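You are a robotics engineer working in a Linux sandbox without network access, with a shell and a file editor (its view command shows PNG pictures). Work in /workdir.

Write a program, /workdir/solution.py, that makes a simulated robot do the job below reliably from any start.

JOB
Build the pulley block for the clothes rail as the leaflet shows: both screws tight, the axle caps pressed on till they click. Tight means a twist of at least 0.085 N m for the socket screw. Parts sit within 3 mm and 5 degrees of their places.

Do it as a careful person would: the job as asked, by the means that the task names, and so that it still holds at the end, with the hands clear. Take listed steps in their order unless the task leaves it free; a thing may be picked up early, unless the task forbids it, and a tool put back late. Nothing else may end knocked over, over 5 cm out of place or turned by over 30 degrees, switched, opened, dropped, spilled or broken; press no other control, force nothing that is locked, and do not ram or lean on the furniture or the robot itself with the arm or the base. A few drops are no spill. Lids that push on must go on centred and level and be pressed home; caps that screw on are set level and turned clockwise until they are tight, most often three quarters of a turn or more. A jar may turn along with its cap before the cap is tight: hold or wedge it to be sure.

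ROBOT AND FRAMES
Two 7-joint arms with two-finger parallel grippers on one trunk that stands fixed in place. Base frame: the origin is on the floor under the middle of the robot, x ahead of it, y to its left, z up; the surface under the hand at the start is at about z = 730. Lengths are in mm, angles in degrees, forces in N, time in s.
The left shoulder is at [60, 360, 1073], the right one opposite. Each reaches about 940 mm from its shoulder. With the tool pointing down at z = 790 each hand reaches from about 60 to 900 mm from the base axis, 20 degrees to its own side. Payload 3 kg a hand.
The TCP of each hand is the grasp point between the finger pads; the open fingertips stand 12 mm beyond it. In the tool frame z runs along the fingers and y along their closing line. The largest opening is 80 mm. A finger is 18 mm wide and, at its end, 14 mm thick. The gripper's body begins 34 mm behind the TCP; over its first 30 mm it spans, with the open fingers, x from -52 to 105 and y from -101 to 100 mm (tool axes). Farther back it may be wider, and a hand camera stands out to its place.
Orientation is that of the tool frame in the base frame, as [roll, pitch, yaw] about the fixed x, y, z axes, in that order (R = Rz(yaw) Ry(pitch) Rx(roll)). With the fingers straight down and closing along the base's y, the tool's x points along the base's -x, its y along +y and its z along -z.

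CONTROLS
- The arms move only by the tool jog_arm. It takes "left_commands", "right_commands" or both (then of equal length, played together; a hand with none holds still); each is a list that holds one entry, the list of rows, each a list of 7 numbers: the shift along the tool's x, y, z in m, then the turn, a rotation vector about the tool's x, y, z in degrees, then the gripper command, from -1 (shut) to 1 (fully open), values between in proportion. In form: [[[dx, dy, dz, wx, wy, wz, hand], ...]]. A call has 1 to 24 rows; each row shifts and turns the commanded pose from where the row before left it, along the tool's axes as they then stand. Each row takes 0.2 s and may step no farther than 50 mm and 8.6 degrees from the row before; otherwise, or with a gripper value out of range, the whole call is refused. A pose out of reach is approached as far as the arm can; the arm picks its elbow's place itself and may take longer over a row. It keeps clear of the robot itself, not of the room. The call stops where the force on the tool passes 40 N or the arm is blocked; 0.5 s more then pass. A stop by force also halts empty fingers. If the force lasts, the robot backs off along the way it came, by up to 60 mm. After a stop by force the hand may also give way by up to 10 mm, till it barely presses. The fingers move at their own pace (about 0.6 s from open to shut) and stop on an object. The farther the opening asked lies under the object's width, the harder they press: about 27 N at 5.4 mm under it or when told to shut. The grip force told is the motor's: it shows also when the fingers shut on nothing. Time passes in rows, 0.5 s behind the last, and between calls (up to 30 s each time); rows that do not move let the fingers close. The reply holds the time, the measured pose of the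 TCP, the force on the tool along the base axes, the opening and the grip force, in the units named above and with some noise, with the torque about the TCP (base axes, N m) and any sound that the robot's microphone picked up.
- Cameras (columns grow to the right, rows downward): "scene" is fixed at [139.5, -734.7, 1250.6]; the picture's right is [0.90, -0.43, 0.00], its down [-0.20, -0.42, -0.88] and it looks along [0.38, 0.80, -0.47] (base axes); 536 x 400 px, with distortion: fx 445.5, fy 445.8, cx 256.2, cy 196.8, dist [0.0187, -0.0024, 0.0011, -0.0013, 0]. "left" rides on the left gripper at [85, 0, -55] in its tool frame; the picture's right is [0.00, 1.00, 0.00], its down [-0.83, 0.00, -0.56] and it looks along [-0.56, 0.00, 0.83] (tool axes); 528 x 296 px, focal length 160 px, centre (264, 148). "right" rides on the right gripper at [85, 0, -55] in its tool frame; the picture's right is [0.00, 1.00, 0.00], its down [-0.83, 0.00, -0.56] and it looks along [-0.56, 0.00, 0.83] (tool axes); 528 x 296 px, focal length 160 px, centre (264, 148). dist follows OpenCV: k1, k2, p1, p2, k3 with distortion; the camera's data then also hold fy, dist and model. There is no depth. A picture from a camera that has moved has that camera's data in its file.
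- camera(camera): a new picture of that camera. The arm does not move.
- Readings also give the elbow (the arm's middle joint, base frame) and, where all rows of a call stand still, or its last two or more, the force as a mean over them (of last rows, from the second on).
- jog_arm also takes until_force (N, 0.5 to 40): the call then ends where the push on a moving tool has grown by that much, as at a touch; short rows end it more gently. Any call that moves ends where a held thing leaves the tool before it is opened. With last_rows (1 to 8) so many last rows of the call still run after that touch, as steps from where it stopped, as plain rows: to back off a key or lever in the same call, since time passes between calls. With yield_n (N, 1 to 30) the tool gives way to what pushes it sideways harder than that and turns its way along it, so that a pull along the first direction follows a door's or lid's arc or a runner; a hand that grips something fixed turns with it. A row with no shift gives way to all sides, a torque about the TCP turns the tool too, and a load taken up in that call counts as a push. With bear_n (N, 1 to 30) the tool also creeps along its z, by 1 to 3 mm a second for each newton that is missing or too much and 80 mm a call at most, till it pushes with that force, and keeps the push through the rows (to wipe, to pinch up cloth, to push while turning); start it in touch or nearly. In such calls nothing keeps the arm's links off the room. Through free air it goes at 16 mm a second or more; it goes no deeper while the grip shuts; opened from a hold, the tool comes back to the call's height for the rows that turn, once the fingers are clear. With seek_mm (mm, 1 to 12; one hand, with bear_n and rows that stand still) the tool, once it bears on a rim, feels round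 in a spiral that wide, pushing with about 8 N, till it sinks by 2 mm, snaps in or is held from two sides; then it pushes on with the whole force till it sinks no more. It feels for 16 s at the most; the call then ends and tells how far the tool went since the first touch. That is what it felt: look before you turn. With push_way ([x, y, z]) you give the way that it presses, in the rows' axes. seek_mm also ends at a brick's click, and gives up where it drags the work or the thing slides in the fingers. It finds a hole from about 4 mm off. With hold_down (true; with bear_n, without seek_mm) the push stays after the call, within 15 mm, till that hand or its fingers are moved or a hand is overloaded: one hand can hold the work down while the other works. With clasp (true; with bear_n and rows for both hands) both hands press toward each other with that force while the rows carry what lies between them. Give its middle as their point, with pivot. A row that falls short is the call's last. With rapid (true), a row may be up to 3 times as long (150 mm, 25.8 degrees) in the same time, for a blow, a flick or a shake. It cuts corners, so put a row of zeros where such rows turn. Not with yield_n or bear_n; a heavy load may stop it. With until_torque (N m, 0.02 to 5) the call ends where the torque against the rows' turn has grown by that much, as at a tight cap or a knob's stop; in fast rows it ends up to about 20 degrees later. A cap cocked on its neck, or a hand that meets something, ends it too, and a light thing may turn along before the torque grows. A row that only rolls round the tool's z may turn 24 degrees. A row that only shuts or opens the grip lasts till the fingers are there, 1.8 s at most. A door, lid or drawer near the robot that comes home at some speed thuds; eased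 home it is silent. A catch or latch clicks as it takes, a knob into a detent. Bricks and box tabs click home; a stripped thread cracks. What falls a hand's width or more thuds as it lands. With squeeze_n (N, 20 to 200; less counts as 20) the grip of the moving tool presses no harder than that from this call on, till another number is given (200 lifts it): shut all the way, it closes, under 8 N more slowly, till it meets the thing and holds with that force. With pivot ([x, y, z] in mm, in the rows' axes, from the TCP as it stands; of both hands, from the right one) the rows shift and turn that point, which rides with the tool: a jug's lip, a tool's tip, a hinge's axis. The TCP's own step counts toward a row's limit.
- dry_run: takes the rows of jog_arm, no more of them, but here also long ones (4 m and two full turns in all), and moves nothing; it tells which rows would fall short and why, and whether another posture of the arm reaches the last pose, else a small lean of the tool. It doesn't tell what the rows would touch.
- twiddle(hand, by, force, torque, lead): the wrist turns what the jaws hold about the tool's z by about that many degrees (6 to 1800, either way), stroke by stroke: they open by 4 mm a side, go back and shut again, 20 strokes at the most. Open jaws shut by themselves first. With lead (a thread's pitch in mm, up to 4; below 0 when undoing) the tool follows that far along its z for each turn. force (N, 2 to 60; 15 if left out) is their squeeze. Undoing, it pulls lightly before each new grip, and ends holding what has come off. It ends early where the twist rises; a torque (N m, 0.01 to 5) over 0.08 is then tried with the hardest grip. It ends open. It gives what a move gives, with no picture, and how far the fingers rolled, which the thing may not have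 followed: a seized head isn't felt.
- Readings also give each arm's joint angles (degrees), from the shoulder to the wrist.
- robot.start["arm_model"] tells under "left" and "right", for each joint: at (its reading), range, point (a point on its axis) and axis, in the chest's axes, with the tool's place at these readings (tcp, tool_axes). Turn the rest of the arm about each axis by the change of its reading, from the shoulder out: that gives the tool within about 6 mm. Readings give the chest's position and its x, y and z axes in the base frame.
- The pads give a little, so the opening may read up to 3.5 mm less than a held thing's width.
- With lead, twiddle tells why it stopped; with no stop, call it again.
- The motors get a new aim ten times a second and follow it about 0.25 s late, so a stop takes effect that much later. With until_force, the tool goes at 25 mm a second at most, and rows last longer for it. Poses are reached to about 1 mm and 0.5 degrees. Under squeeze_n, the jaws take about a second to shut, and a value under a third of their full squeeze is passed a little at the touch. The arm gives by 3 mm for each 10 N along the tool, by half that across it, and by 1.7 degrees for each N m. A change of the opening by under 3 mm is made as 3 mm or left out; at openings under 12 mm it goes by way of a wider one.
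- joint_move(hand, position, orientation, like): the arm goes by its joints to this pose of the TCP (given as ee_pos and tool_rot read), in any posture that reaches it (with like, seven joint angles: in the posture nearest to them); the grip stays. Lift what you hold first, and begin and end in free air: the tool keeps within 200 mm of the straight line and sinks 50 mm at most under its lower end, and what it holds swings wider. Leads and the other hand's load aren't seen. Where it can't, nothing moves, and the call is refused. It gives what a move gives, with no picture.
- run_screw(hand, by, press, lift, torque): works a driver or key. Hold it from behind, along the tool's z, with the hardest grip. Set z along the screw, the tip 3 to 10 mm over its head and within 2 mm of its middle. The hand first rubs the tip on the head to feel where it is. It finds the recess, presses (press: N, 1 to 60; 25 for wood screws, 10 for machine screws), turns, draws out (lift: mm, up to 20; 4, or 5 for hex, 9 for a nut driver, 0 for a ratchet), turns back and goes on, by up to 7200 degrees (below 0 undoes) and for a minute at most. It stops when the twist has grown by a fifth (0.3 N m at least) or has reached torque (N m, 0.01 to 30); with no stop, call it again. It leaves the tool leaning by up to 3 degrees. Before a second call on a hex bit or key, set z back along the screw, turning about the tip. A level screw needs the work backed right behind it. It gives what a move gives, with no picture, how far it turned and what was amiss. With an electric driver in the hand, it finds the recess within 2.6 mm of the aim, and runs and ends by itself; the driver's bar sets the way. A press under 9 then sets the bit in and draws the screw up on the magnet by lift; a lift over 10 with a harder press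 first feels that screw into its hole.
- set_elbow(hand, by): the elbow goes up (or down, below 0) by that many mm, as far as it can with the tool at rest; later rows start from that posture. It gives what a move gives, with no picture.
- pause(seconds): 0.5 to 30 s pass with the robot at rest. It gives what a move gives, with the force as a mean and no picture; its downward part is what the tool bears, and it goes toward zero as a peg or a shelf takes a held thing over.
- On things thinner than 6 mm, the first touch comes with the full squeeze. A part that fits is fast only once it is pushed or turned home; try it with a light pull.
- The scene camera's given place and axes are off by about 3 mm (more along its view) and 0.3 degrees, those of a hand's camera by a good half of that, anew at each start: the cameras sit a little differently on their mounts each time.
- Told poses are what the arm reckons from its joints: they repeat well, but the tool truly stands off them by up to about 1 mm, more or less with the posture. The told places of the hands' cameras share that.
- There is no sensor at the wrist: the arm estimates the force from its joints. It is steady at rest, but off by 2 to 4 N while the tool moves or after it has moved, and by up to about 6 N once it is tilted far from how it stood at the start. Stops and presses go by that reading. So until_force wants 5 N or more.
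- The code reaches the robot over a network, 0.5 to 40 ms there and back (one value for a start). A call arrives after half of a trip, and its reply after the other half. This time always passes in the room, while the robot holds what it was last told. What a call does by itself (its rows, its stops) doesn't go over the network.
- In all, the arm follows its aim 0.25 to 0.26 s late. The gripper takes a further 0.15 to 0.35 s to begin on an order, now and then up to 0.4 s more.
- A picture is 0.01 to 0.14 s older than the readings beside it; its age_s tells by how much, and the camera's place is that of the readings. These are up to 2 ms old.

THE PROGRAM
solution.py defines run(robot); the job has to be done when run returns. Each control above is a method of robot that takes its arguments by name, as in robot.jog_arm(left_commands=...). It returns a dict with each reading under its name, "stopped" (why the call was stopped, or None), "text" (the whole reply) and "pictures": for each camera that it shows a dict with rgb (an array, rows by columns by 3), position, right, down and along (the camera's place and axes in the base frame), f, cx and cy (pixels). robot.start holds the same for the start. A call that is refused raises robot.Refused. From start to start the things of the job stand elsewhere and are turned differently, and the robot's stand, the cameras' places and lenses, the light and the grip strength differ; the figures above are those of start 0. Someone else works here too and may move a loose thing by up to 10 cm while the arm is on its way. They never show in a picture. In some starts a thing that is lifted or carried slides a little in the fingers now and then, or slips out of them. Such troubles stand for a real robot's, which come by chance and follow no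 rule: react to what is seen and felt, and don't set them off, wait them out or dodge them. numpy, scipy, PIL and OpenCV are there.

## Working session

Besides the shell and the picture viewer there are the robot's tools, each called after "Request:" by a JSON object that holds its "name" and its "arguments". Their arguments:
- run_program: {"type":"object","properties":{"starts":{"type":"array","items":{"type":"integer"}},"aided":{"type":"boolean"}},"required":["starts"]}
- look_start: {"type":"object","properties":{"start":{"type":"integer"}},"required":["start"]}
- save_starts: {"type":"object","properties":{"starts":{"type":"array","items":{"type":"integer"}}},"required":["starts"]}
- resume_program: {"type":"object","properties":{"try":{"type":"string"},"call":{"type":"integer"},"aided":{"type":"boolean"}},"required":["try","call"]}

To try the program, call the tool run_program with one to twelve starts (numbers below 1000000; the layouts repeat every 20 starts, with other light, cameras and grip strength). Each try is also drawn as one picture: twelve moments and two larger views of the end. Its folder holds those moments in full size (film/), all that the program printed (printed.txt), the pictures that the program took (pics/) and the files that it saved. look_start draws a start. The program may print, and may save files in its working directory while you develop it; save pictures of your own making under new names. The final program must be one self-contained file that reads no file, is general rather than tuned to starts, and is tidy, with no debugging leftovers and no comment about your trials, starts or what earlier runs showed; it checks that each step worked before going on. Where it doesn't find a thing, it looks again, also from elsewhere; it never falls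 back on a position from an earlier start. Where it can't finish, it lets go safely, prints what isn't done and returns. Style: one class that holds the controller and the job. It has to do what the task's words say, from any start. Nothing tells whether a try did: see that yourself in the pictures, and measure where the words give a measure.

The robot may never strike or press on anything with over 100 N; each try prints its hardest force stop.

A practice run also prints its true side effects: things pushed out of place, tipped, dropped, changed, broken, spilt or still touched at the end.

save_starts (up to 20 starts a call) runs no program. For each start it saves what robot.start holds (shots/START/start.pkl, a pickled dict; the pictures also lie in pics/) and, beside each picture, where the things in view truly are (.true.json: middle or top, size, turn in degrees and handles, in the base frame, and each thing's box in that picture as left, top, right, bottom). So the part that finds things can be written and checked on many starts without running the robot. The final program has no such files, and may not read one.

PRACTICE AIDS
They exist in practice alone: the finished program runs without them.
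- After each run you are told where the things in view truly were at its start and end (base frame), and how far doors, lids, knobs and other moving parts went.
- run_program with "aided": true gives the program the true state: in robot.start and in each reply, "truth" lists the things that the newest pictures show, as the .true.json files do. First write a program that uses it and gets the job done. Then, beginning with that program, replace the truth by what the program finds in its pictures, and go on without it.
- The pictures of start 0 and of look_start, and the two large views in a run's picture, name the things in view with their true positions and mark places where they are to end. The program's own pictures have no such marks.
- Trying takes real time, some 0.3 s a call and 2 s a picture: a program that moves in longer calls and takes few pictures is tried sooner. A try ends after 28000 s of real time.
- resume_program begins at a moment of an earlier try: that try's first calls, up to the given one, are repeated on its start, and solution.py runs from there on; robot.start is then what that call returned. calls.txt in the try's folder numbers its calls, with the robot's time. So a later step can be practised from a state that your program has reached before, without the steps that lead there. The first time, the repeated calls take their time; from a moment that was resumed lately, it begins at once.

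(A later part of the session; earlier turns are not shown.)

```bash
cd /workdir; ls dev; wc -l dev/p*.py
```

```text
base0.py
base1.py
build.py
cal.pkl
collect.py
core.py
devlog.py
dr.sh
e1.py
e10.py
e2.py
e3.py
e4.py
e5.py
e6.py
e7.py
e8.py
e9.py
ed.py
hand_ov.py
held.py
ins.py
ld.py
lg.sh
mock.py
mont.py
p1.py
p1_old.py
p1_v1.py
p1_v2.py
p1_v3.py
p1_v4.py
p1_v5.py
p1_v6.py
p1_v7.py
p2.py
p2_v1.py
p2_v2.py
p2_v3.py
p2_v4.py
p2_v5.py
p2_v6.py
p2_v7.py
p_bench.py
p_hand.py
p_shapes.py
rp.py
shapes.py
shapes_old.py
smoke.py
t1.py
t_b3.py
t_b4.py
t_bench.py
t_bench2.py
t_cal.py
t_cal2.py
t_cal3.py
t_cap.py
t_cert.py
t_cheek.py
t_col.py
t_col2.py
t_det.py
t_drv.py
t_drv2.py
t_drv3.py
t_empty.py
t_gap.py
t_head.py
t_head2.py
t_head3.py
t_head4.py
t_head5.py
t_held.py
t_held2.py
t_held3.py
t_held4.py
t_ins.py
t_lie.py
t_news.py
t_one.py
t_parts.py
t_plan.py
t_push.py
t_sight.py
t_stat.py
t_sup.py
t_sweep.py
t_tilt.py
t_tilt2.py
t_tip.py
t_tipstat.py
t_trace.py
t_z.py
tv.py
vt.py
x_cheek.py
x_drill.py
x_inhand.py
x_rods.py
x_screw.py
x_state.py
   460 dev/p1.py
   314 dev/p1_old.py
   360 dev/p1_v1.py
   392 dev/p1_v2.py
   409 dev/p1_v3.py
   444 dev/p1_v4.py
   444 dev/p1_v5.py
   450 dev/p1_v6.py
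   460 dev/p1_v7.py
   733 dev/p2.py
   562 dev/p2_v1.py
   627 dev/p2_v2.py
   675 dev/p2_v3.py
   691 dev/p2_v4.py
   701 dev/p2_v5.py
   721 dev/p2_v6.py
   731 dev/p2_v7.py
    40 dev/p_bench.py
    72 dev/p_hand.py
    74 dev/p_shapes.py
  9360 total
```

```bash
cd /workdir/dev; cat p2.py
```

```text
class PulleyBuilder:
    """Finds the parts with the hand cameras and puts the pulley block together, one hand at a time.

    A thing is a record of its body, its place (None while it is held or missing), the point where it was last
    known to be, its home in a rack and its goal in the block. A RuntimeError is a snag: the step is tried again.
    """

    ATTEMPTS = 10
    REACH = 780
    SURVEY = [(-130, 170, 950), (70, 200, 950), (-40, 340, 960)]
    WIDER_SURVEY = [(-130, 40, 900), (-130, 400, 920), (40, 60, 920), (130, 420, 940)]

    def __init__(self, robot):
        self.robot = robot
        self.reading = robot.start
        self.hand = 'left'
        self.aim = {hand: self.tool(hand) for hand in SIDES}
        self.opening = {hand: 80 for hand in SIDES}
        self.mount = {hand: np.eye(4) for hand in SIDES}
        self.board_colour = {}
        self.frames = {}
        self.first_views = {}
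        self.ground = np.full((1100, 1400), TABLE, np.float32)
        self.things = []
        self.guesses = []
        self.held = None
        self.attempt, self.margin = 0, 3
        self.snapped = False
        self.chance = np.random.default_rng(0)

    # The job

    def build(self):
        steps = [('find the bench and the parts', self.prepare)]
        steps += [(f'fit the {body.name}', self.fit, body, seat) for body, seat in STACK]
        steps += [('fit the upper cheek', self.cover)]
        steps += [('insert a screw', self.fit, SCREW, seat) for seat in SCREW_SEATS]
        steps += [('run a screw in', self.run_in, seat) for seat in SCREW_SEATS]
        steps += [('tighten a screw', self.tighten, seat) for seat in SCREW_SEATS]
        steps += [('put the screwdriver back', self.fit, DRIVER, DRIVER_HOME)]
        for seat in CAP_SEATS:
            steps += [('set an axle cap on', self.fit, CAP, seat), ('press an axle cap home', self.press, seat)]
        while steps and self.persist(*steps[0]):
            steps.pop(0)
        self.persist('put down what the hand holds', self.let_go)
        self.persist('take the hands away', self.park)
        print('Not done: ' + '; '.join(step[0] for step in steps) if steps else 'The pulley block is built.')

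    def persist(self, title, step, *arguments):
        """Try a step until it works; tells whether it did."""
        self.margin = 3
        for self.attempt in range(self.ATTEMPTS):
            try:
                step(*arguments)
                return True
            except (RuntimeError, ValueError, cv2.error, self.robot.Refused) as snag:
                print(f'Trying to {title}: {snag}')
        return False

    def prepare(self):
        self.hand = 'left'
        self.park()
        self.hand = 'right'
        self.find_bench()
        self.calibrate()
        self.use('left')
        self.calibrate()
        self.spot_loose_parts(self.first_views['right'] + self.first_views['left'])

    def fit(self, body, seat):
        """Bring a part of this kind to its seat in the block."""
        self.let_go()
        spare = [thing for thing in self.things if thing.body is body and thing.goal in (None, seat)]
        thing = min(spare, key=lambda thing: (thing.goal is None, np.linalg.norm(thing.near - self.tool()[:3, 3])))
        thing.goal = seat
        if body.colour == 'steel' and not thing.overview:
            thing.overview = self.overlook(thing)
        if self.fetch(thing, seat):
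            self.insert(self.held.target)
            self.check_seated(thing, seat)

    def cover(self):
        """Put the upper cheek on; after a snag, first make sure of the two parts that it rests on."""
        self.let_go()
        cheek = self.thing(UPPER_CHEEK)
        if self.attempt and cheek.place is not None and np.linalg.norm((cheek.near - self.frame()[:3, 3])[:2]) > 80:
            for body, seat in STACK[-2:]:
                self.fit(body, seat)
        self.fit(UPPER_CHEEK, COVER_SEAT)

    def fetch(self, thing, seat):
        """Take a thing so that it can go into a seat, first righting it where needed. False if it sits there already."""
        for _ in range(5):
            views = self.find(thing)
            if thing.seat == seat == thing.goal:
                return False
            if lean_of(thing.place) < 5 and self.take(thing, self.ways_into(thing, seat, 0 if thing.body.stands else 2.5), views):
                return True
            if thing.level and not thing.body.stands and self.take(thing, self.ways_into(thing, thing.home, 8), views):
                self.insert(self.held.target)
            elif self.take(thing, self.ways_aside(thing), views):
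                self.set_down(self.held.target)
            else:
                self.sweep(thing)
        raise RuntimeError(f'the {thing.body.name} does not come to stand upright')

    def check_seated(self, thing, seat):
        place = self.frame() @ pose(seat)
        self.travel(raised(self.tool(), 25))
        views, terrain = [self.picture()], self.terrain(thing)
        fit = confirm(views, thing.body, place, terrain)
        if fit.share < thing.body.clear + 0.05 or not sits_at(views, fit, place, thing.body.play, terrain):
            self.find(thing)
            if thing.seat != seat:
                raise RuntimeError(f'the {thing.body.name} is not in its seat')
        thing.place, thing.seat = place, seat

    def run_in(self, seat):
        """Turn a screw in with the fingertips, in strokes of two thirds of a turn, and feel that its head is down."""
        head = carry(self.frame(), [*seat[:2], TIGHT_HEAD])
        start = tool_pose(head + [0, 0, 8], easy_yaw(self.hand, head) + 120)
        self.travel(start, 20)
        self.descend(start)
        turn = np.array([0, 0, 24 / 360, 0, 0, 24])
        stroke = [[0] * 7] + [[*turn, 0]] * 10 + [[0] * 6 + [20]] + [[*-turn, 20]] * 10
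        for _ in range(10):
            if self.jog(stroke):
                raise RuntimeError('the hand was stopped in a stroke')
        self.move(raised(start, 11))
        self.set_fingers(0)
        self.move(start, stride=2, until_force=6)
        if self.tool()[2, 3] > head[2] + FINGERTIP + 1.5:
            raise RuntimeError('the head is not down yet')

    def tighten(self, seat):
        """Set the driver into a screw and turn till the twist is well over what is asked."""
        driver = self.thing(DRIVER)
        if not (self.held and self.held.racked and self.attempt % 4 < 3):
            self.let_go()
            self.fetch(driver, driver.home)
        head = carry(self.frame(), [*seat[:2], TIGHT_HEAD])
        heading = (tool_pose(head, easy_yaw(self.hand, head) + 70) @ self.held.hold)[:2, 0]
        target = pose(head - DRIVER_TIP, np.degrees(np.arctan2(*heading[::-1])))
        on_cheek = nudged(target, [*self.frame()[:2, 0] * 14, -6, 0, 0, 0])
        self.travel(on_cheek @ np.linalg.inv(self.held.hold))
        self.note_slide(self.lower(on_cheek, 6, stride=1.2))
        self.screw_down(self.sight(target, 20, slack=0.6 if self.attempt else 1.4))

    def screw_down(self, target):
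        """Turn the driver in short strokes, steering its tip round on the screw's head till it sinks into the socket."""
        hold, width, twists = self.held.hold, self.read('width'), [0]
        stroke = hold @ pose(yaw=-12) @ np.linalg.inv(hold)
        start = target @ np.linalg.inv(hold)
        self.move(raised(start, 8))
        self.settle(start)
        self.move(raised(start, -5), stride=1, until_force=6)
        for count in range(17):
            miss = carry(target, DRIVER_TIP) - carry(self.tool() @ hold, DRIVER_TIP)
            depth = miss[2]
            twists.append(self.read('moment')[2] if depth > 2.5 and count else 0)
            tight = 2.5 < depth < 5.5 and (np.mean(twists[-2:]) > 0.28 or abs(self.read('width') - width) > 0.7)
            if tight or depth > 5.5 or (count > 8 and depth < 0.8):
                break
            steer = np.r_[miss[:2], 0, 0, 0, 0] + hop(count // 2 * (1 + self.attempt % 3))
            self.move(nudged(self.tool() @ stroke, steer * (depth < 0.8)), rest=3, bear_n=8)
        self.move(self.tool() @ hold @ pose(yaw=6) @ np.linalg.inv(hold), rest=1)
        if not tight:
            raise RuntimeError('the screw is not tight yet' if 2.5 < depth < 5.5 else 'the driver missed the socket')

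    def press(self, seat):
        """Press a cap home with the shut fingers, slowly, till it clicks."""
        top = carry(self.frame(), seat) + [0, 0, 6.5]
        touch = tool_pose(top + [0, 0, FINGERTIP], tool_angles(self.hand, self.tool())[0])
        self.travel(touch, 0)
        self.settle(touch)
        self.move(raised(touch, 2), stride=3, until_force=6)
        self.move(raised(touch, -12), stride=0.7, until_force=32 if self.attempt else 26)
        if not self.snapped and (self.attempt == 0 or self.tool()[2, 3] > touch[2, 3] - 0.5):
            raise RuntimeError('the cap did not click')
        self.snapped = False

    def let_go(self):
        """Put what the hand holds back into its rack or, where that has failed, on a free spot."""
        if self.held and self.held.racked:
            self.held.racked = False
            self.insert(self.held.origin)
        elif self.held:
            self.set_down(self.ways_down(self.held)[0].target)

    # Handling

    def take(self, thing, ways, views):
        """Grip a thing in the first of some ways that the arm can go; tells whether there was one."""
        way = next((way for way in ways[:12] if self.can_go([way.tool, way.target @ np.linalg.inv(way.hold)])), None)
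        if way is None:
            return False
        body, terrain = thing.body, self.terrain(thing)
        self.travel(way.tool, way.opening)
        view = self.picture()
        last = confirm([view], body, thing.place, terrain)
        if last.share < min(0.3, 0.6 * thing.share) or np.linalg.norm(last.place[:3, 3] - thing.place[:3, 3]) > body.play + 1:
            raise RuntimeError(f'the {body.name} is no longer where it was')
        if thing.seat and not body.stands:
            shift = carry(self.frame(), thing.seat) - thing.place[:3, 3]
        else:
            shift = (confirm(views + [view], body, thing.place, terrain, span=1).place - thing.place)[:3, 3] * [1, 1, 0]
        tool = nudged(way.tool, [*shift, 0, 0, 0])
        self.descend(tool)
        self.set_fingers(0)
        width = self.read('width')
        if width < 3 or (lean_of(thing.place) < 5 and way.width == body.width and not -4 < width - body.width < 1.5):
            self.set_fingers(way.opening)
            self.guesses.append(thing.near)
            raise RuntimeError(f'the fingers closed to {width:.0f} mm on the {body.name}')
        miss = np.linalg.inv(self.tool()) @ tool
        hold = pose(miss[:3, 3] * [1, 0, 1], pitch=np.degrees(miss[0, 2])) @ way.hold
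        self.held = Record(thing=thing, hold=hold, width=width, opening=way.opening, target=way.target, origin=tool @ way.hold,
                           racked=self.racked(thing))
        thing.place = thing.seat = None
        return True

    def sight(self, target, height=0, slack=np.inf):
        """Look at the held thing above a target: corrects its hold, and gives the target as the cheek under it lies."""
        held, host = self.held, self.thing(UPPER_CHEEK if self.thing(UPPER_CHEEK).seat == COVER_SEAT else LOWER_CHEEK)
        self.travel(raised(target, height) @ np.linalg.inv(held.hold))
        view, place = self.picture(), self.frame() @ pose(host.seat)
        in_profile = abs(held.hold[2, 2]) > 0.7
        if in_profile and held.thing.body.tip:
            held.hold = fit_tip(view, held.thing.body, self.tool(), held.hold, slack)
        elif in_profile:
            held.hold = fit_held(view, held.thing.body, self.tool(), held.hold)
        if held.thing.body is UPPER_CHEEK or np.linalg.norm((target - place)[:2, 3]) > 80:
            return target
        hide_body(view.clear, view, held.thing.body, self.tool() @ held.hold, 1)
        fit = settle_on_edges([view], host.body, place, [1, 1, 0, 0, 0, 1.5], self.terrain(host))
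        trust = 0 if fit.share < 0.3 else 0.5 if host.body is UPPER_CHEEK else 1
        return nudged(target, trust * offset(target, fit.place @ np.linalg.inv(place) @ target))

    def insert(self, target):
        """Put the held thing into a seat and let go of it."""
        body = self.held.thing.body
        if not (self.push_in(self.sight(target)) if body.stands else self.feed(target)):
            raise RuntimeError(f'the {body.name} does not go into its seat')
        self.release()

    def push_in(self, target):
        """Push the held thing down, feeling for the way in where it lands on a rim; tells whether it went in."""
        if self.lower(target, 6) < 1.8 or self.lower(target, 9) < 1.8:
            return True
        self.jog([[0] * 7] * 3, bear_n=10, seek_mm=3, push_way=(-self.tool()[2, :3]).tolist())
        return self.lower(nudged(target, offset(target, self.tool() @ self.held.hold) * [1, 1, 0, 0, 0, 0]), 9) < 1.8

    def feed(self, target):
        """Peck a rod gently into its hole, as a steady push would tilt it in the fingers; tells whether it went in."""
        depth = -clearance(self.terrain(), self.held.thing.body.rims, target)
        entered = max(depth - 6, depth / 3)
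        for count, slack in (4, np.inf), (9, 1.4), (20, 1.4):
            mouth = self.sight(target, depth + 20, slack)
            self.move(raised(mouth, depth + 9) @ np.linalg.inv(self.held.hold))
            place, gap = self.peck(mouth, count, entered)
            if gap < entered:
                return gap < depth / 3 or self.peck(nudged(target, offset(mouth, place)), 12, depth / 3)[1] < depth / 3
            self.note_slide(gap - depth)
        return False

    def peck(self, target, count, enough):
        """Try the held rod at and round a pose till it sinks to some height above it; gives the last pose and the least height."""
        axes, gaps = pose(yaw=tool_angles(self.hand, self.tool())[0]), []
        for index in range(count):
            self.move(raised(self.tool(), 2.5 * (index > 0)))
            place = nudged(target, [*carry(axes, hop(index)[:3] * [1.3, 0.8, 0]), 0, 0, 0])
            gaps.append(self.lower(place, 5 + self.attempt % 3, stride=1))
            if gaps[-1] < enough:
                break
        return place, min(gaps)

    def note_slide(self, gap):
        """Correct the hold of a rod that stands on something while it should still be a gap above it."""
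        if gap > 1.5:
            self.held.hold = np.linalg.inv(self.tool()) @ raised(self.tool() @ self.held.hold, -gap - 0.2)

    def lower(self, target, force, stride=3):
        """Let the held thing down toward a pose till it meets something; gives the height that is left."""
        tool = target @ np.linalg.inv(self.held.hold)
        self.settle(tool)
        self.move(raised(tool, -2), stride=stride, until_force=force)
        return self.tool()[2, 3] - tool[2, 3]

    def sweep(self, thing):
< truncated lines 290-471 >
...          return
        raise RuntimeError('the two cheeks are not to be seen')

    def map_ground(self):
        self.ground[:] = TABLE
        stamp(self.ground, FIXTURES, self.frame())

    def furnish(self):
        """Enter the fixtures and all the things that the job begins with."""
        frame = self.frame()
        self.map_ground()
        self.things = [Record(body=body, home=home, goal=None, seat=home, place=frame @ pose(home), near=carry(frame, home), overview=None)
                       for body, home in CHEEKS + RACKED]
        self.things += [Record(body=body, home=None, goal=None, seat=None, place=None, near=carry(frame, (-100, 0, BOARD)), overview=None)
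                        for body in LOOSE]

    def survey(self, stations):
        views = []
        for x, y, z in stations:
            self.travel(tool_pose(carry(self.frame(), (x, y * SIDES[self.hand], z))))
            views.append(self.picture())
        return views

    def overlook(self, thing):
        """Pictures from four sides of the ground between a rod's home and its goal, by which to tell later where it fell."""
        self.use('left' if thing.home[1] > 0 else 'right')
        middle, views = carry(self.frame(), np.add(thing.home, thing.goal) / 2), []
        for turn in np.array([120, 40, -40, -120]) * SIDES[self.hand]:
            self.travel(tool_pose([*middle[:2], 875], easy_yaw(self.hand, middle) + turn) @ pose((30, 0, 0)), 24)
            views.append(self.picture())
            hide_body(views[-1].clear, views[-1], thing.body, self.frame() @ pose(thing.home), 2)
        return views

    def search(self, wider):
        """Pictures of the table by both hands: the first ones anew, with stress on what has changed, or from wider round."""
        views = []
        for hand in sorted(SIDES, key=lambda hand: hand != self.hand):
            self.use(hand)
            if wider:
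                views += self.survey(self.WIDER_SURVEY)
                continue
            for earlier in self.first_views[hand]:
                self.travel(earlier.tool)
                views.append(self.picture())
                favour_news(views[-1], earlier)
        return views

    def calibrate(self):
        """Learn how the camera sits on the hand and where this arm finds the bench; keeps the pictures of the table."""
        side, frame = SIDES[self.hand], self.frame()
        views = self.survey(self.SURVEY[::-1])
        for yaw, x in (70 * side, 49), (0, 85), (-90 * side, 49):
            self.travel(tool_pose(carry(frame, (x, 0, 830)), yaw))
            views.append(self.picture())
        self.mount[self.hand], frame = fit_mount(views, frame)
        board = carry(frame, grid(280, 10) * [0.5, 1, 1] + [0, 0, BOARD])
        self.board_colour[self.hand] = colour_of(views[:3], board)
        for view in views:
            view.camera = view.told @ self.mount[self.hand]
            view.colours = colour_maps(view, self.board_colour[self.hand])
        if edge_support(views[3:], UPPER_CHEEK, frame @ pose(CHEEKS[1][1]))[0] < 0.2:
            raise RuntimeError('the pictures of the cheeks do not agree')
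        self.frames[self.hand], self.first_views[self.hand] = frame, views[:3]
        self.furnish()

    def candidates(self, views, thing, count, least):
        """Fits of a thing to what the pictures show on the table beside the other things, the best first."""
        body, terrain, fits = thing.body, self.terrain(thing), []
        known = [other for other in self.things if other is not thing and other.place is not None]
        xs, ys = np.meshgrid(np.arange(-228, 260, 3.0), np.arange(-540, 541, 3.0), indexing='ij')
        area = carry(self.frame(), np.stack([xs, ys, 0 * xs], -1))
        area[..., 2] = cv2.erode(heights_at(terrain, area), np.ones((13, 13))) + 8
        for peak in colour_peaks(views, body, area, known, count):
            fit = recognise(best_views(views, peak)[:2], body, peak, terrain, 8)
            if fit.share > least and all(np.linalg.norm(fit.middle - other.near) > 12 for other in known):
                fits.append(fit)
        fits.sort(key=lambda fit: -fit.merit)
        return [fit for index, fit in enumerate(fits) if all(np.linalg.norm(fit.middle - other.middle) > 12 for other in fits[:index])]

    def spot_loose_parts(self, views):
        for body in {body.name: body for body in LOOSE}.values():
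            alike = [thing for thing in self.things if thing.body is body]
            for thing, fit in zip(alike, self.candidates(views, alike[0], len(alike) + 6, 0.35)):
                thing.place, thing.near = fit.place, fit.middle

    def find(self, thing):
        """Look closely at a thing where it was last; failing that, search the table for it. Gives the close pictures."""
        untouched, thing.seat = self.racked(thing), None
        fits = [self.inspect(thing, thing.near)]
        fits[0].certain |= untouched and fits[0].seat == thing.home and fits[0].share > 0.28
        if thing.overview and not (fits[0].certain and fits[0].seat):
            trace = trace_rod(self.overlook(thing), thing.overview, thing.near, self.terrain(thing), self.chance)
            if trace.votes > 1.4:
                fits.append(self.inspect(thing, trace.middle, trace.axis))
                fits[-1].certain |= fits[-1].share > (0.2 if trace.votes > 2.5 else 0.29)
        for scope, tries, least in ('near', 1, 0.3), ('table', 4, 0.15), ('wider', 4, 0.15):
            if not fits[-1].certain:
                views = fits[0].views if scope == 'near' else self.search(scope == 'wider')
                for lead in self.candidates(views, thing, 6, least)[:tries]:
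                    if not fits[-1].certain:
                        fits.append(self.inspect(thing, lead.middle))
        fit = fits[-1]
        if not fit.certain:
            fit = max(fits, key=lambda fit: fit.share - 0.1 * self.doubts(fit))
            fit = self.inspect(thing, fit.middle)
            self.guesses.append(fit.middle)
            if fit.share < 0.25:
                raise RuntimeError(f'the {thing.body.name} is not to be found')
        thing.place, thing.near, thing.seat, thing.level, thing.share = fit.place, fit.middle, fit.seat, fit.level, fit.share
        return fit.views

    def inspect(self, thing, point, axis=None):
        """Look at a point from two sides; gives the best fit of a thing there, with the pictures."""
        body, goal = thing.body, carry(self.frame(), thing.goal or thing.home)
        self.use(min(SIDES, key=lambda hand: reach_to(hand, point) - 40 * (hand == self.hand)
                     + 1000 * (reach_to(hand, goal) > self.REACH - 10) + 2000 * (reach_to(hand, point) > self.REACH - 10)))
        views, terrain, fits = self.look_round(thing, point), self.terrain(thing), []
        for seat, play in (thing.goal, body.play), (thing.home, max(body.play, 3.5)):
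            if seat and np.linalg.norm((carry(self.frame(), seat) - point)[:2]) < 30:
                fits.append(confirm(views, body, self.frame() @ pose(seat), terrain))
                if sits_at(views, fits[-1], self.frame() @ pose(seat), play, terrain):
                    fits[-1].seat = seat
                    fits[-1].merit += 1
        if not any(fit.seat and fit.share > body.clear + 0.13 for fit in fits):
            fits.append(recognise(views, body, point, terrain, 10 if axis is None else 4, axis))
        fit = max(fits, key=lambda fit: fit.merit)
        fit.views, fit.certain = views, fit.share > (body.clear if fit.seat else body.sure + 0.12 * self.doubts(fit)) and fit.merit > 1.4
        return fit

    def look_round(self, thing, point):
        terrain, stations, views = self.terrain(thing), [], []
        roomy, points = self.airway(), hand_points(0, self.opening[self.hand])
        for yaw, pitch in itertools.product(easy_yaw(self.hand, point) + np.arange(-135, 136, 15), (0, 18)):
            tool = tool_pose(point, yaw, pitch) @ pose((-35, 0, -30 - min(thing.body.radius, 60)))
            tool = raised(tool, max(0, -clearance(roomy, points, tool)))
            ray = np.linspace(point, carry(tool, CAMERA_IN_HAND), 60)[8:]
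            hidden = (heights_at(terrain, ray) > ray[:, 2] + 5).any()
            stations.append((yaw, tool, tool[2, 3] + 200 * hidden + 0.8 * pitch + 2 * self.strain(tool)))
        now = tool_angles(self.hand, self.tool())[0]
        pairs = [pair for pair in itertools.permutations(stations, 2) if 70 < abs(pair[0][0] - pair[1][0]) < 95]
        for _, tool, _ in min(pairs, key=lambda pair: pair[0][2] + pair[1][2] + 0.05 * abs(pair[0][0] - now)):
            self.travel(tool)
            views.append(self.picture())
        return views

    # Moving

    def read(self, name, hand=None):
        return self.reading[f'{hand or self.hand}_{name}']

    def tool(self, hand=None):
        return pose(self.read('ee_pos', hand), *self.read('tool_rot', hand)[::-1])

    def use(self, hand):
        """Change hands. The two arms find the bench in slightly different places, and the map moves along with it."""
        if hand != self.hand:
            self.park()
            shift, self.hand = self.frames[hand] @ np.linalg.inv(self.frame()), hand
            self.map_ground()
            for thing in self.things:
                thing.near, thing.place = carry(shift, thing.near), None if thing.place is None else shift @ thing.place

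    def park(self):
        self.travel(tool_pose((330, 450 * SIDES[self.hand], 1000)))

    def airway(self):
        """The heights over which the hand and its load travel."""
        return np.maximum(widened(self.terrain(), 12), BOARD + 22) + 10

    def course(self, start, end, spacing):
        """Poses on the straight way between two poses, spacing mm or a quarter as many degrees apart."""
        ends = np.array([[*tool[:3, 3], *tool_angles(self.hand, tool)] for tool in (start, end)])
        change = ends[1] - ends[0]
        count = int(max(np.linalg.norm(change[:3]), 4.1 * np.linalg.norm(change[3:])) / spacing) + 1
        return [tool_pose(values[:3], *values[3:]) for values in np.linspace(*ends, count + 1)]

    def travel(self, target, opening=None):
        """Go to a pose, or to the lowest clear point above it, passing just over what stands in the way."""
        opening = self.opening[self.hand] if opening is None else opening
        airway, points = self.airway(), hand_points(0, max(opening, self.read('width')))
        if self.held:
            points = np.vstack([points, carry(self.held.hold, self.held.thing.body.rims)])
        path = [raised(tool, max(0, -clearance(airway, points, tool))) for tool in self.course(self.tool(), target, 12 if self.held else 16)]
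        target = path[-1]
        heights = maximum_filter1d([tool[2, 3] for tool in path], 5)
        heights = np.minimum(np.maximum.accumulate(heights), np.maximum.accumulate(heights[::-1])[::-1])
        path = [raised(tool, height - tool[2, 3]) for tool, height in zip(path, heights)]
        for _ in range(2):
            if self.tool()[2, 3] < heights[0] - 4:
                self.move(path[0])
        self.opening[self.hand] = opening
        stopped = self.jog(self.rows_through(path[2:-1:2] + [path[-1], target], 45) + [[0] * 6 + [opening]])
        if stopped or np.linalg.norm(self.tool()[:3, 3] - target[:3, 3]) > 15:
            self.unwind()
            raise RuntimeError(f'the {self.hand} hand did not get through')

    def unwind(self):
        """Rise, and bring the arm back into the posture that it began with."""
        self.move(raised(self.tool(), 80))
        self.reading = self.robot.joint_move(hand=self.hand, position=[420, 220 * SIDES[self.hand], 1050], orientation=[180, 0, 180],
                                             like=self.robot.start['arm_model'][self.hand]['at'])
        self.aim[self.hand] = self.tool()

    def settle(self, tool):
        """Bring the hand exactly above a pose."""
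        for _ in range(2):
            above = raised(tool, self.aim[self.hand][2, 3] - tool[2, 3])
            if np.linalg.norm(offset(self.aim[self.hand], above)) > 0.5:
                self.move(above)

    def move(self, target, stride=30, rest=0, **options):
        return self.jog(self.rows_through([target], stride) + [[0] * 6 + [self.opening[self.hand]]] * rest, **options)

    def set_fingers(self, opening):
        self.opening[self.hand] = opening
        self.jog([[0] * 6 + [opening]] * 2)

    def rows_through(self, path, stride, swing=8):
        """Rows of a shift (mm), a turn (degrees) and an opening (mm) that lead from here through some poses."""
        rows = []
        for start, end in zip([self.aim[self.hand]] + path, path):
            step = np.linalg.inv(start) @ end
            turn = Rotation.from_matrix(step[:3, :3]).as_rotvec(degrees=True)
            count = int(max(np.linalg.norm(step[:3, 3]) / stride, np.linalg.norm(turn) / swing)) + 1
            for index in range(count):
                shift = Rotation.from_rotvec(-turn * index / count, degrees=True).apply(step[:3, 3])
                rows.append([*shift / count, *turn / count, self.opening[self.hand]])
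        return rows

    def commands(self, rows):
        scaled = np.array(rows) / [1000, 1000, 1000, 1, 1, 1, 40] - [0, 0, 0, 0, 0, 0, 1]
        return {f'{self.hand}_commands': [scaled.tolist()]}

    def can_go(self, poses):
        path = [tool for start, end in zip([self.tool()] + poses, poses) for tool in self.course(start, end, 300)[1:]]
        return 'every row is in reach' in self.robot.dry_run(**self.commands(self.rows_through(path, 1000, 180)))['text']

    def follow_aim(self, rows, exact):
        """Keep track of the commanded pose. The arm scatters about it, so a reading only draws it part of the way."""
        aim = self.aim[self.hand]
        for row in rows:
            aim = aim @ nudged(np.eye(4), row[:6])
        miss = offset(aim, self.tool())
        self.aim[self.hand] = nudged(aim, miss * (0.3 if exact and np.linalg.norm(miss) < 1.8 else 1))

    def jog(self, rows, **options):
        """Play rows; tells whether something stopped them."""
        for first in range(0, len(rows), 24):
            self.reading = self.robot.jog_arm(**self.commands(rows[first:first + 24]), **options)
            self.follow_aim(rows[first:first + 24], exact=not self.reading['stopped'] and 'bear_n' not in options)
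            self.snapped |= 'heard' in self.reading['text'] and 'snap' in self.reading['text']
            if self.held and self.read('width') < 3:
                held, self.held = self.held, None
                held.thing.near = carry(self.tool() @ held.hold, held.thing.body.middle)
                held.thing.near[2] = heights_at(self.terrain(), held.thing.near) + 8
                raise RuntimeError(f'the {held.thing.body.name} slipped from the fingers')
            if self.reading['stopped']:
                return True
        return False


def run(robot):
    PulleyBuilder(robot).build()
```

```bash
cd /workdir/dev; sed -n 288,475p p2.py
```

```text
    def sweep(self, thing):
        """Push a thing that the fingers cannot get round toward open ground, with the side of the shut fingers."""
        start, end = self.way_to_sweep(thing)
        self.travel(start, 0)
        self.descend(start)
        self.move(end, stride=4, until_force=10)
        thing.near = thing.near + 0.8 * (self.tool() - start)[:3, 3]

    def set_down(self, target):
        tool = target @ np.linalg.inv(self.held.hold)
        self.travel(tool)
        self.move(tool, stride=3, until_force=6)
        self.release()

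    def release(self):
        held, self.held = self.held, None
        held.thing.place = self.tool() @ held.hold
        held.thing.near = carry(held.thing.place, held.thing.body.middle)
        self.set_fingers(min(80, held.width + 10))

    def descend(self, tool):
        self.settle(tool)
        for force in 7, 11:
            self.move(tool, stride=4, until_force=force)
            if self.tool()[2, 3] < tool[2, 3] + 1.5:
                return
        raise RuntimeError('the hand met something on its way down')

    # Planning

    def strain(self, tool):
        """How awkward a pose is for the arm; infinite where it is out of range."""
        yaw, pitch, roll = tool_angles(self.hand, tool)
        turn = abs(yaw - easy_yaw(self.hand, tool[:3, 3]))
        reach = reach_to(self.hand, tool[:3, 3])
        outward = tool[:2, 2] @ (tool[:2, 3] - SHOULDERS[self.hand]) / reach
        cramp = max(0, 295 - reach_to(self.hand, carry(tool, FLANGE_IN_HAND)))
        if turn > 145 or abs(roll) > 20 or not -40 < pitch < 72 or outward > 0.35 or cramp > 60 or reach > self.REACH:
            return np.inf
        return 0.03 * turn + 0.2 * max(0, turn - 110) + 0.5 * abs(pitch) + abs(roll) + 0.4 * cramp + self.attempt * 3 * self.chance.random()

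    def surroundings(self, thing, place):
        """What stands round a thing at a place, widened by the room that the hand needs and that it likes."""
        terrain = self.terrain(thing)
        cover = np.zeros_like(terrain)
        stamp(cover, thing.body, place)
        terrain[cover > 0] = TABLE
        return widened(terrain, self.margin), widened(terrain, 9)

    def grips(self, thing):
        """The ways to grip a thing where it lies, the best first."""
        body, found = thing.body, []
        near, roomy = self.surroundings(thing, thing.place)
        upright = lean_of(thing.place) < 45
        ends = [thing.place] + [thing.place @ pose(pitch=180)] * (body.two_ended and not upright)
        top = body.solids[:, 6].max()
        heights = [body.grip] if upright else [0] if body.stands else [0, 19]
        spins = body.spins if upright or not body.round else range(0, 360, 15)
        for place, height, spin, tilt in itertools.product(ends, heights, spins, range(-180, 180, 5)):
            tool = place @ tool_pose((0, 0, height), spin, tilt)
            if tool[2, 2] > -0.5 or self.strain(tool) == np.inf:
                continue
            slant = np.clip(tool_angles(self.hand, tool)[1] / 20, -1, 1)
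            across = carry(np.linalg.inv(tool) @ place, body.rims)[:, 1]
            tool = tool @ pose((4.5 * slant, (across.min() + across.max()) / 2, -5 - 2.5 * abs(slant)))
            width = body.width if body.round else round(np.ptp(across))
            opening = min(80, np.ptp(across) + (14 if upright or body.stands else 11))
            spare = 2.5 + (0.8 * (top - body.grip) if upright else 2.2 - 1.5 * abs(slant))
            points = hand_points(width, opening)
            rise = max(0, 1 - clearance(near, points, tool))
            tool = raised(tool, rise)
            hold = np.linalg.inv(tool) @ place
            if rise <= spare and distance(body, carry(np.linalg.inv(hold), GRIPPER)).min() > 1:
                cost = self.strain(tool) + 3 * rise + 20 * (clearance(roomy, points, tool) < 0)
                found.append(Record(cost=cost, thing=thing, tool=tool, hold=hold, width=width, opening=opening))
        return sorted(found, key=lambda grip: grip.cost)

    def ways_into(self, thing, seat, slack):
        """The ways to bring a thing straight into a seat, or to within a slack above it, the best first."""
        near, roomy = self.surroundings(thing, self.frame() @ pose(seat))
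        ways = []
        for grip in self.grips(thing)[:40 if lean_of(thing.place) < 5 else None]:
            points = hand_points(grip.width, grip.width + 10)
            for turn in thing.body.turns:
                target = self.frame() @ pose(seat, turn)
                tool = target @ np.linalg.inv(grip.hold)
                cost = self.strain(tool)
                rise = np.inf if cost == np.inf else max(0, 0.5 - clearance(near, points, tool))
                if rise <= slack:
                    swing = abs(tool_angles(self.hand, tool)[0] - tool_angles(self.hand, grip.tool)[0])
                    cost += grip.cost + 0.03 * swing + rise + 20 * (clearance(roomy, points, raised(tool, rise)) < 0)
                    ways.append(Record(**{**vars(grip), 'cost': cost, 'target': raised(target, rise)}))
        return sorted(ways, key=lambda way: way.cost)

    def ways_aside(self, thing):
        """The ways to move a thing to a free spot and to turn it toward how it should stand, the best first."""
        grips = self.grips(thing)
        wanted = 0 if thing.body.stands else 88
        grips.sort(key=lambda grip: 0.2 * grip.cost + min(abs(lean_of(tool_pose((0, 0, 0), 0, pitch) @ grip.hold) - wanted)
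                                                          for pitch in range(-30, 51, 5)))
        return sorted((way for grip in grips[:6] for way in self.ways_down(grip)[:3]), key=lambda way: way.cost)

    def ways_down(self, grip):
        """The ways to set a thing down on a free spot of the board in a given grip, the best first."""
        body, terrain, ways = grip.thing.body, self.terrain(grip.thing), []
        room = room_on(terrain == BOARD)
        spots = carry(self.frame(), grid(280, 20))
        spots = spots[[max(reach_to(hand, spot) for hand in SIDES) < self.REACH and spot[0] > 330 for spot in spots]]
        costs = np.linalg.norm(spots - grip.thing.near, axis=1) - 20 * np.minimum(heights_at(room, spots), body.radius + 45 + 15 * self.attempt)
        spot, near = spots[np.argmin(costs)], widened(terrain, 6)
        points = hand_points(grip.width, grip.width + 10)
        for turn, pitch in itertools.product(range(-135, 136, 15), range(-35, 56, 5)):
            tool = tool_pose(spot, easy_yaw(self.hand, spot) + turn, pitch)
            tool[:2, 3] += spot[:2] - carry(tool @ grip.hold, body.middle)[:2]
            tool = raised(tool, -clearance(terrain, body.rims, tool @ grip.hold))
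            drop = max(0, 0.5 - clearance(near, points, tool))
            target = raised(tool, drop) @ grip.hold
            askew = abs(offset(self.frame(), target)[5]) if body is UPPER_CHEEK else abs(abs(turn) - 90) / 3
            cost = abs(lean_of(target) - (0 if body.stands else 88)) + 1.5 * drop + 0.15 * askew + 0.1 * self.strain(tool)
            ways.append(Record(**{**vars(grip), 'cost': cost + 0.2 * getattr(grip, 'cost', 0), 'target': target}))
        return sorted(ways, key=lambda way: way.cost)

    def way_to_sweep(self, thing):
        """Two poses between which the shut fingers push a thing into the most room."""
        body, terrain, points = thing.body, self.terrain(thing), hand_points(0, 0)
        rims, others, everything = carry(thing.place, body.rims), widened(terrain, self.margin - 1), widened(self.terrain(), self.margin - 1)
        room = np.minimum(room_on(terrain <= BOARD), 45) + 0.3 * np.minimum(room_on(terrain < BOARD + 43), 120)
        steps = sorted(itertools.product(range(0, 360, 15), (30, 50, 75)), key=lambda step: 0.05 * step[1] + 4 * self.chance.random()
                       - heights_at(room, carry(pose(yaw=step[0]), (step[1], 0, 0)) + rims).mean())
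        ground, parts = cv2.erode(terrain, np.ones((5, 5))), np.linspace(0, 1, 9)
        sunk = min(0, clearance(ground, body.rims, thing.place)) - (1.5 if thing.level else 8)
        yaws = easy_yaw(self.hand, thing.near) + np.array(sorted(range(-135, 136, 15), key=abs))
        for heading, length in steps:
            lane = pose(thing.near, heading)
            step, along, across = np.r_[lane[:3, 0] * length, 0, 0, 0], *carry(np.linalg.inv(lane), rims).T[:2]
            if min(clearance(ground, body.rims, nudged(thing.place, step * part)) for part in parts[2:]) < sunk:
                continue
            for pitch, lead, aside, yaw in itertools.product((0, 18), (12, 17, 23), (0, 7, -7), yaws):
                rear = along[np.abs(across - aside) < 10].min(initial=0)
                start = tool_pose(carry(lane, (rear - lead, aside, 0)), yaw, pitch) @ pose((0, 0, -FINGERTIP))
                gap = clearance(everything, points, start)
                if gap > 1:
                    gap = min(gap, *(clearance(others, points, nudged(start, step * part)) for part in parts))
                if gap > 1 and self.strain(start) < np.inf:
                    start = raised(start, 1.5 - min(gap, thing.near[2] - rims[:, 2].min()))
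                    return start, nudged(start, step)
        self.margin = 1
        raise RuntimeError(f'the hand finds no room at the {body.name}')

    # Seeing

    def frame(self):
        return self.frames[self.hand]

    def thing(self, body):
        return next(thing for thing in self.things if thing.body is body)

    def racked(self, thing):
        return thing.seat is not None and thing.seat == thing.home

    def doubts(self, fit):
        """How often the place of a fit was only a guess, or held nothing for the fingers."""
        return 0 if fit.seat else sum(np.linalg.norm(fit.middle - guess) < 15 for guess in self.guesses)

    def terrain(self, without=None):
        terrain = self.ground.copy()
        for thing in self.things:
            if thing is not without and thing.place is not None:
                stamp(terrain, thing.body, thing.place)
        return terrain

    def picture(self):
        shot = self.robot.camera(camera=self.hand)['pictures'][self.hand]
        return hand_view(shot, self.tool(), self.read('width'), self.mount[self.hand], self.board_colour.get(self.hand))

    def find_bench(self):
        for point in (500, -40, 1030), (600, -200, 1060), (600, 60, 1060), (380, -100, 1000):
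            self.travel(tool_pose(point))
            frame = match_bench(self.picture())
            if frame is not None:
                self.frames = {hand: frame for hand in SIDES}
                self.furnish()
                return
        raise RuntimeError('the two cheeks are not to be seen')

    def map_ground(self):
        self.ground[:] = TABLE
```

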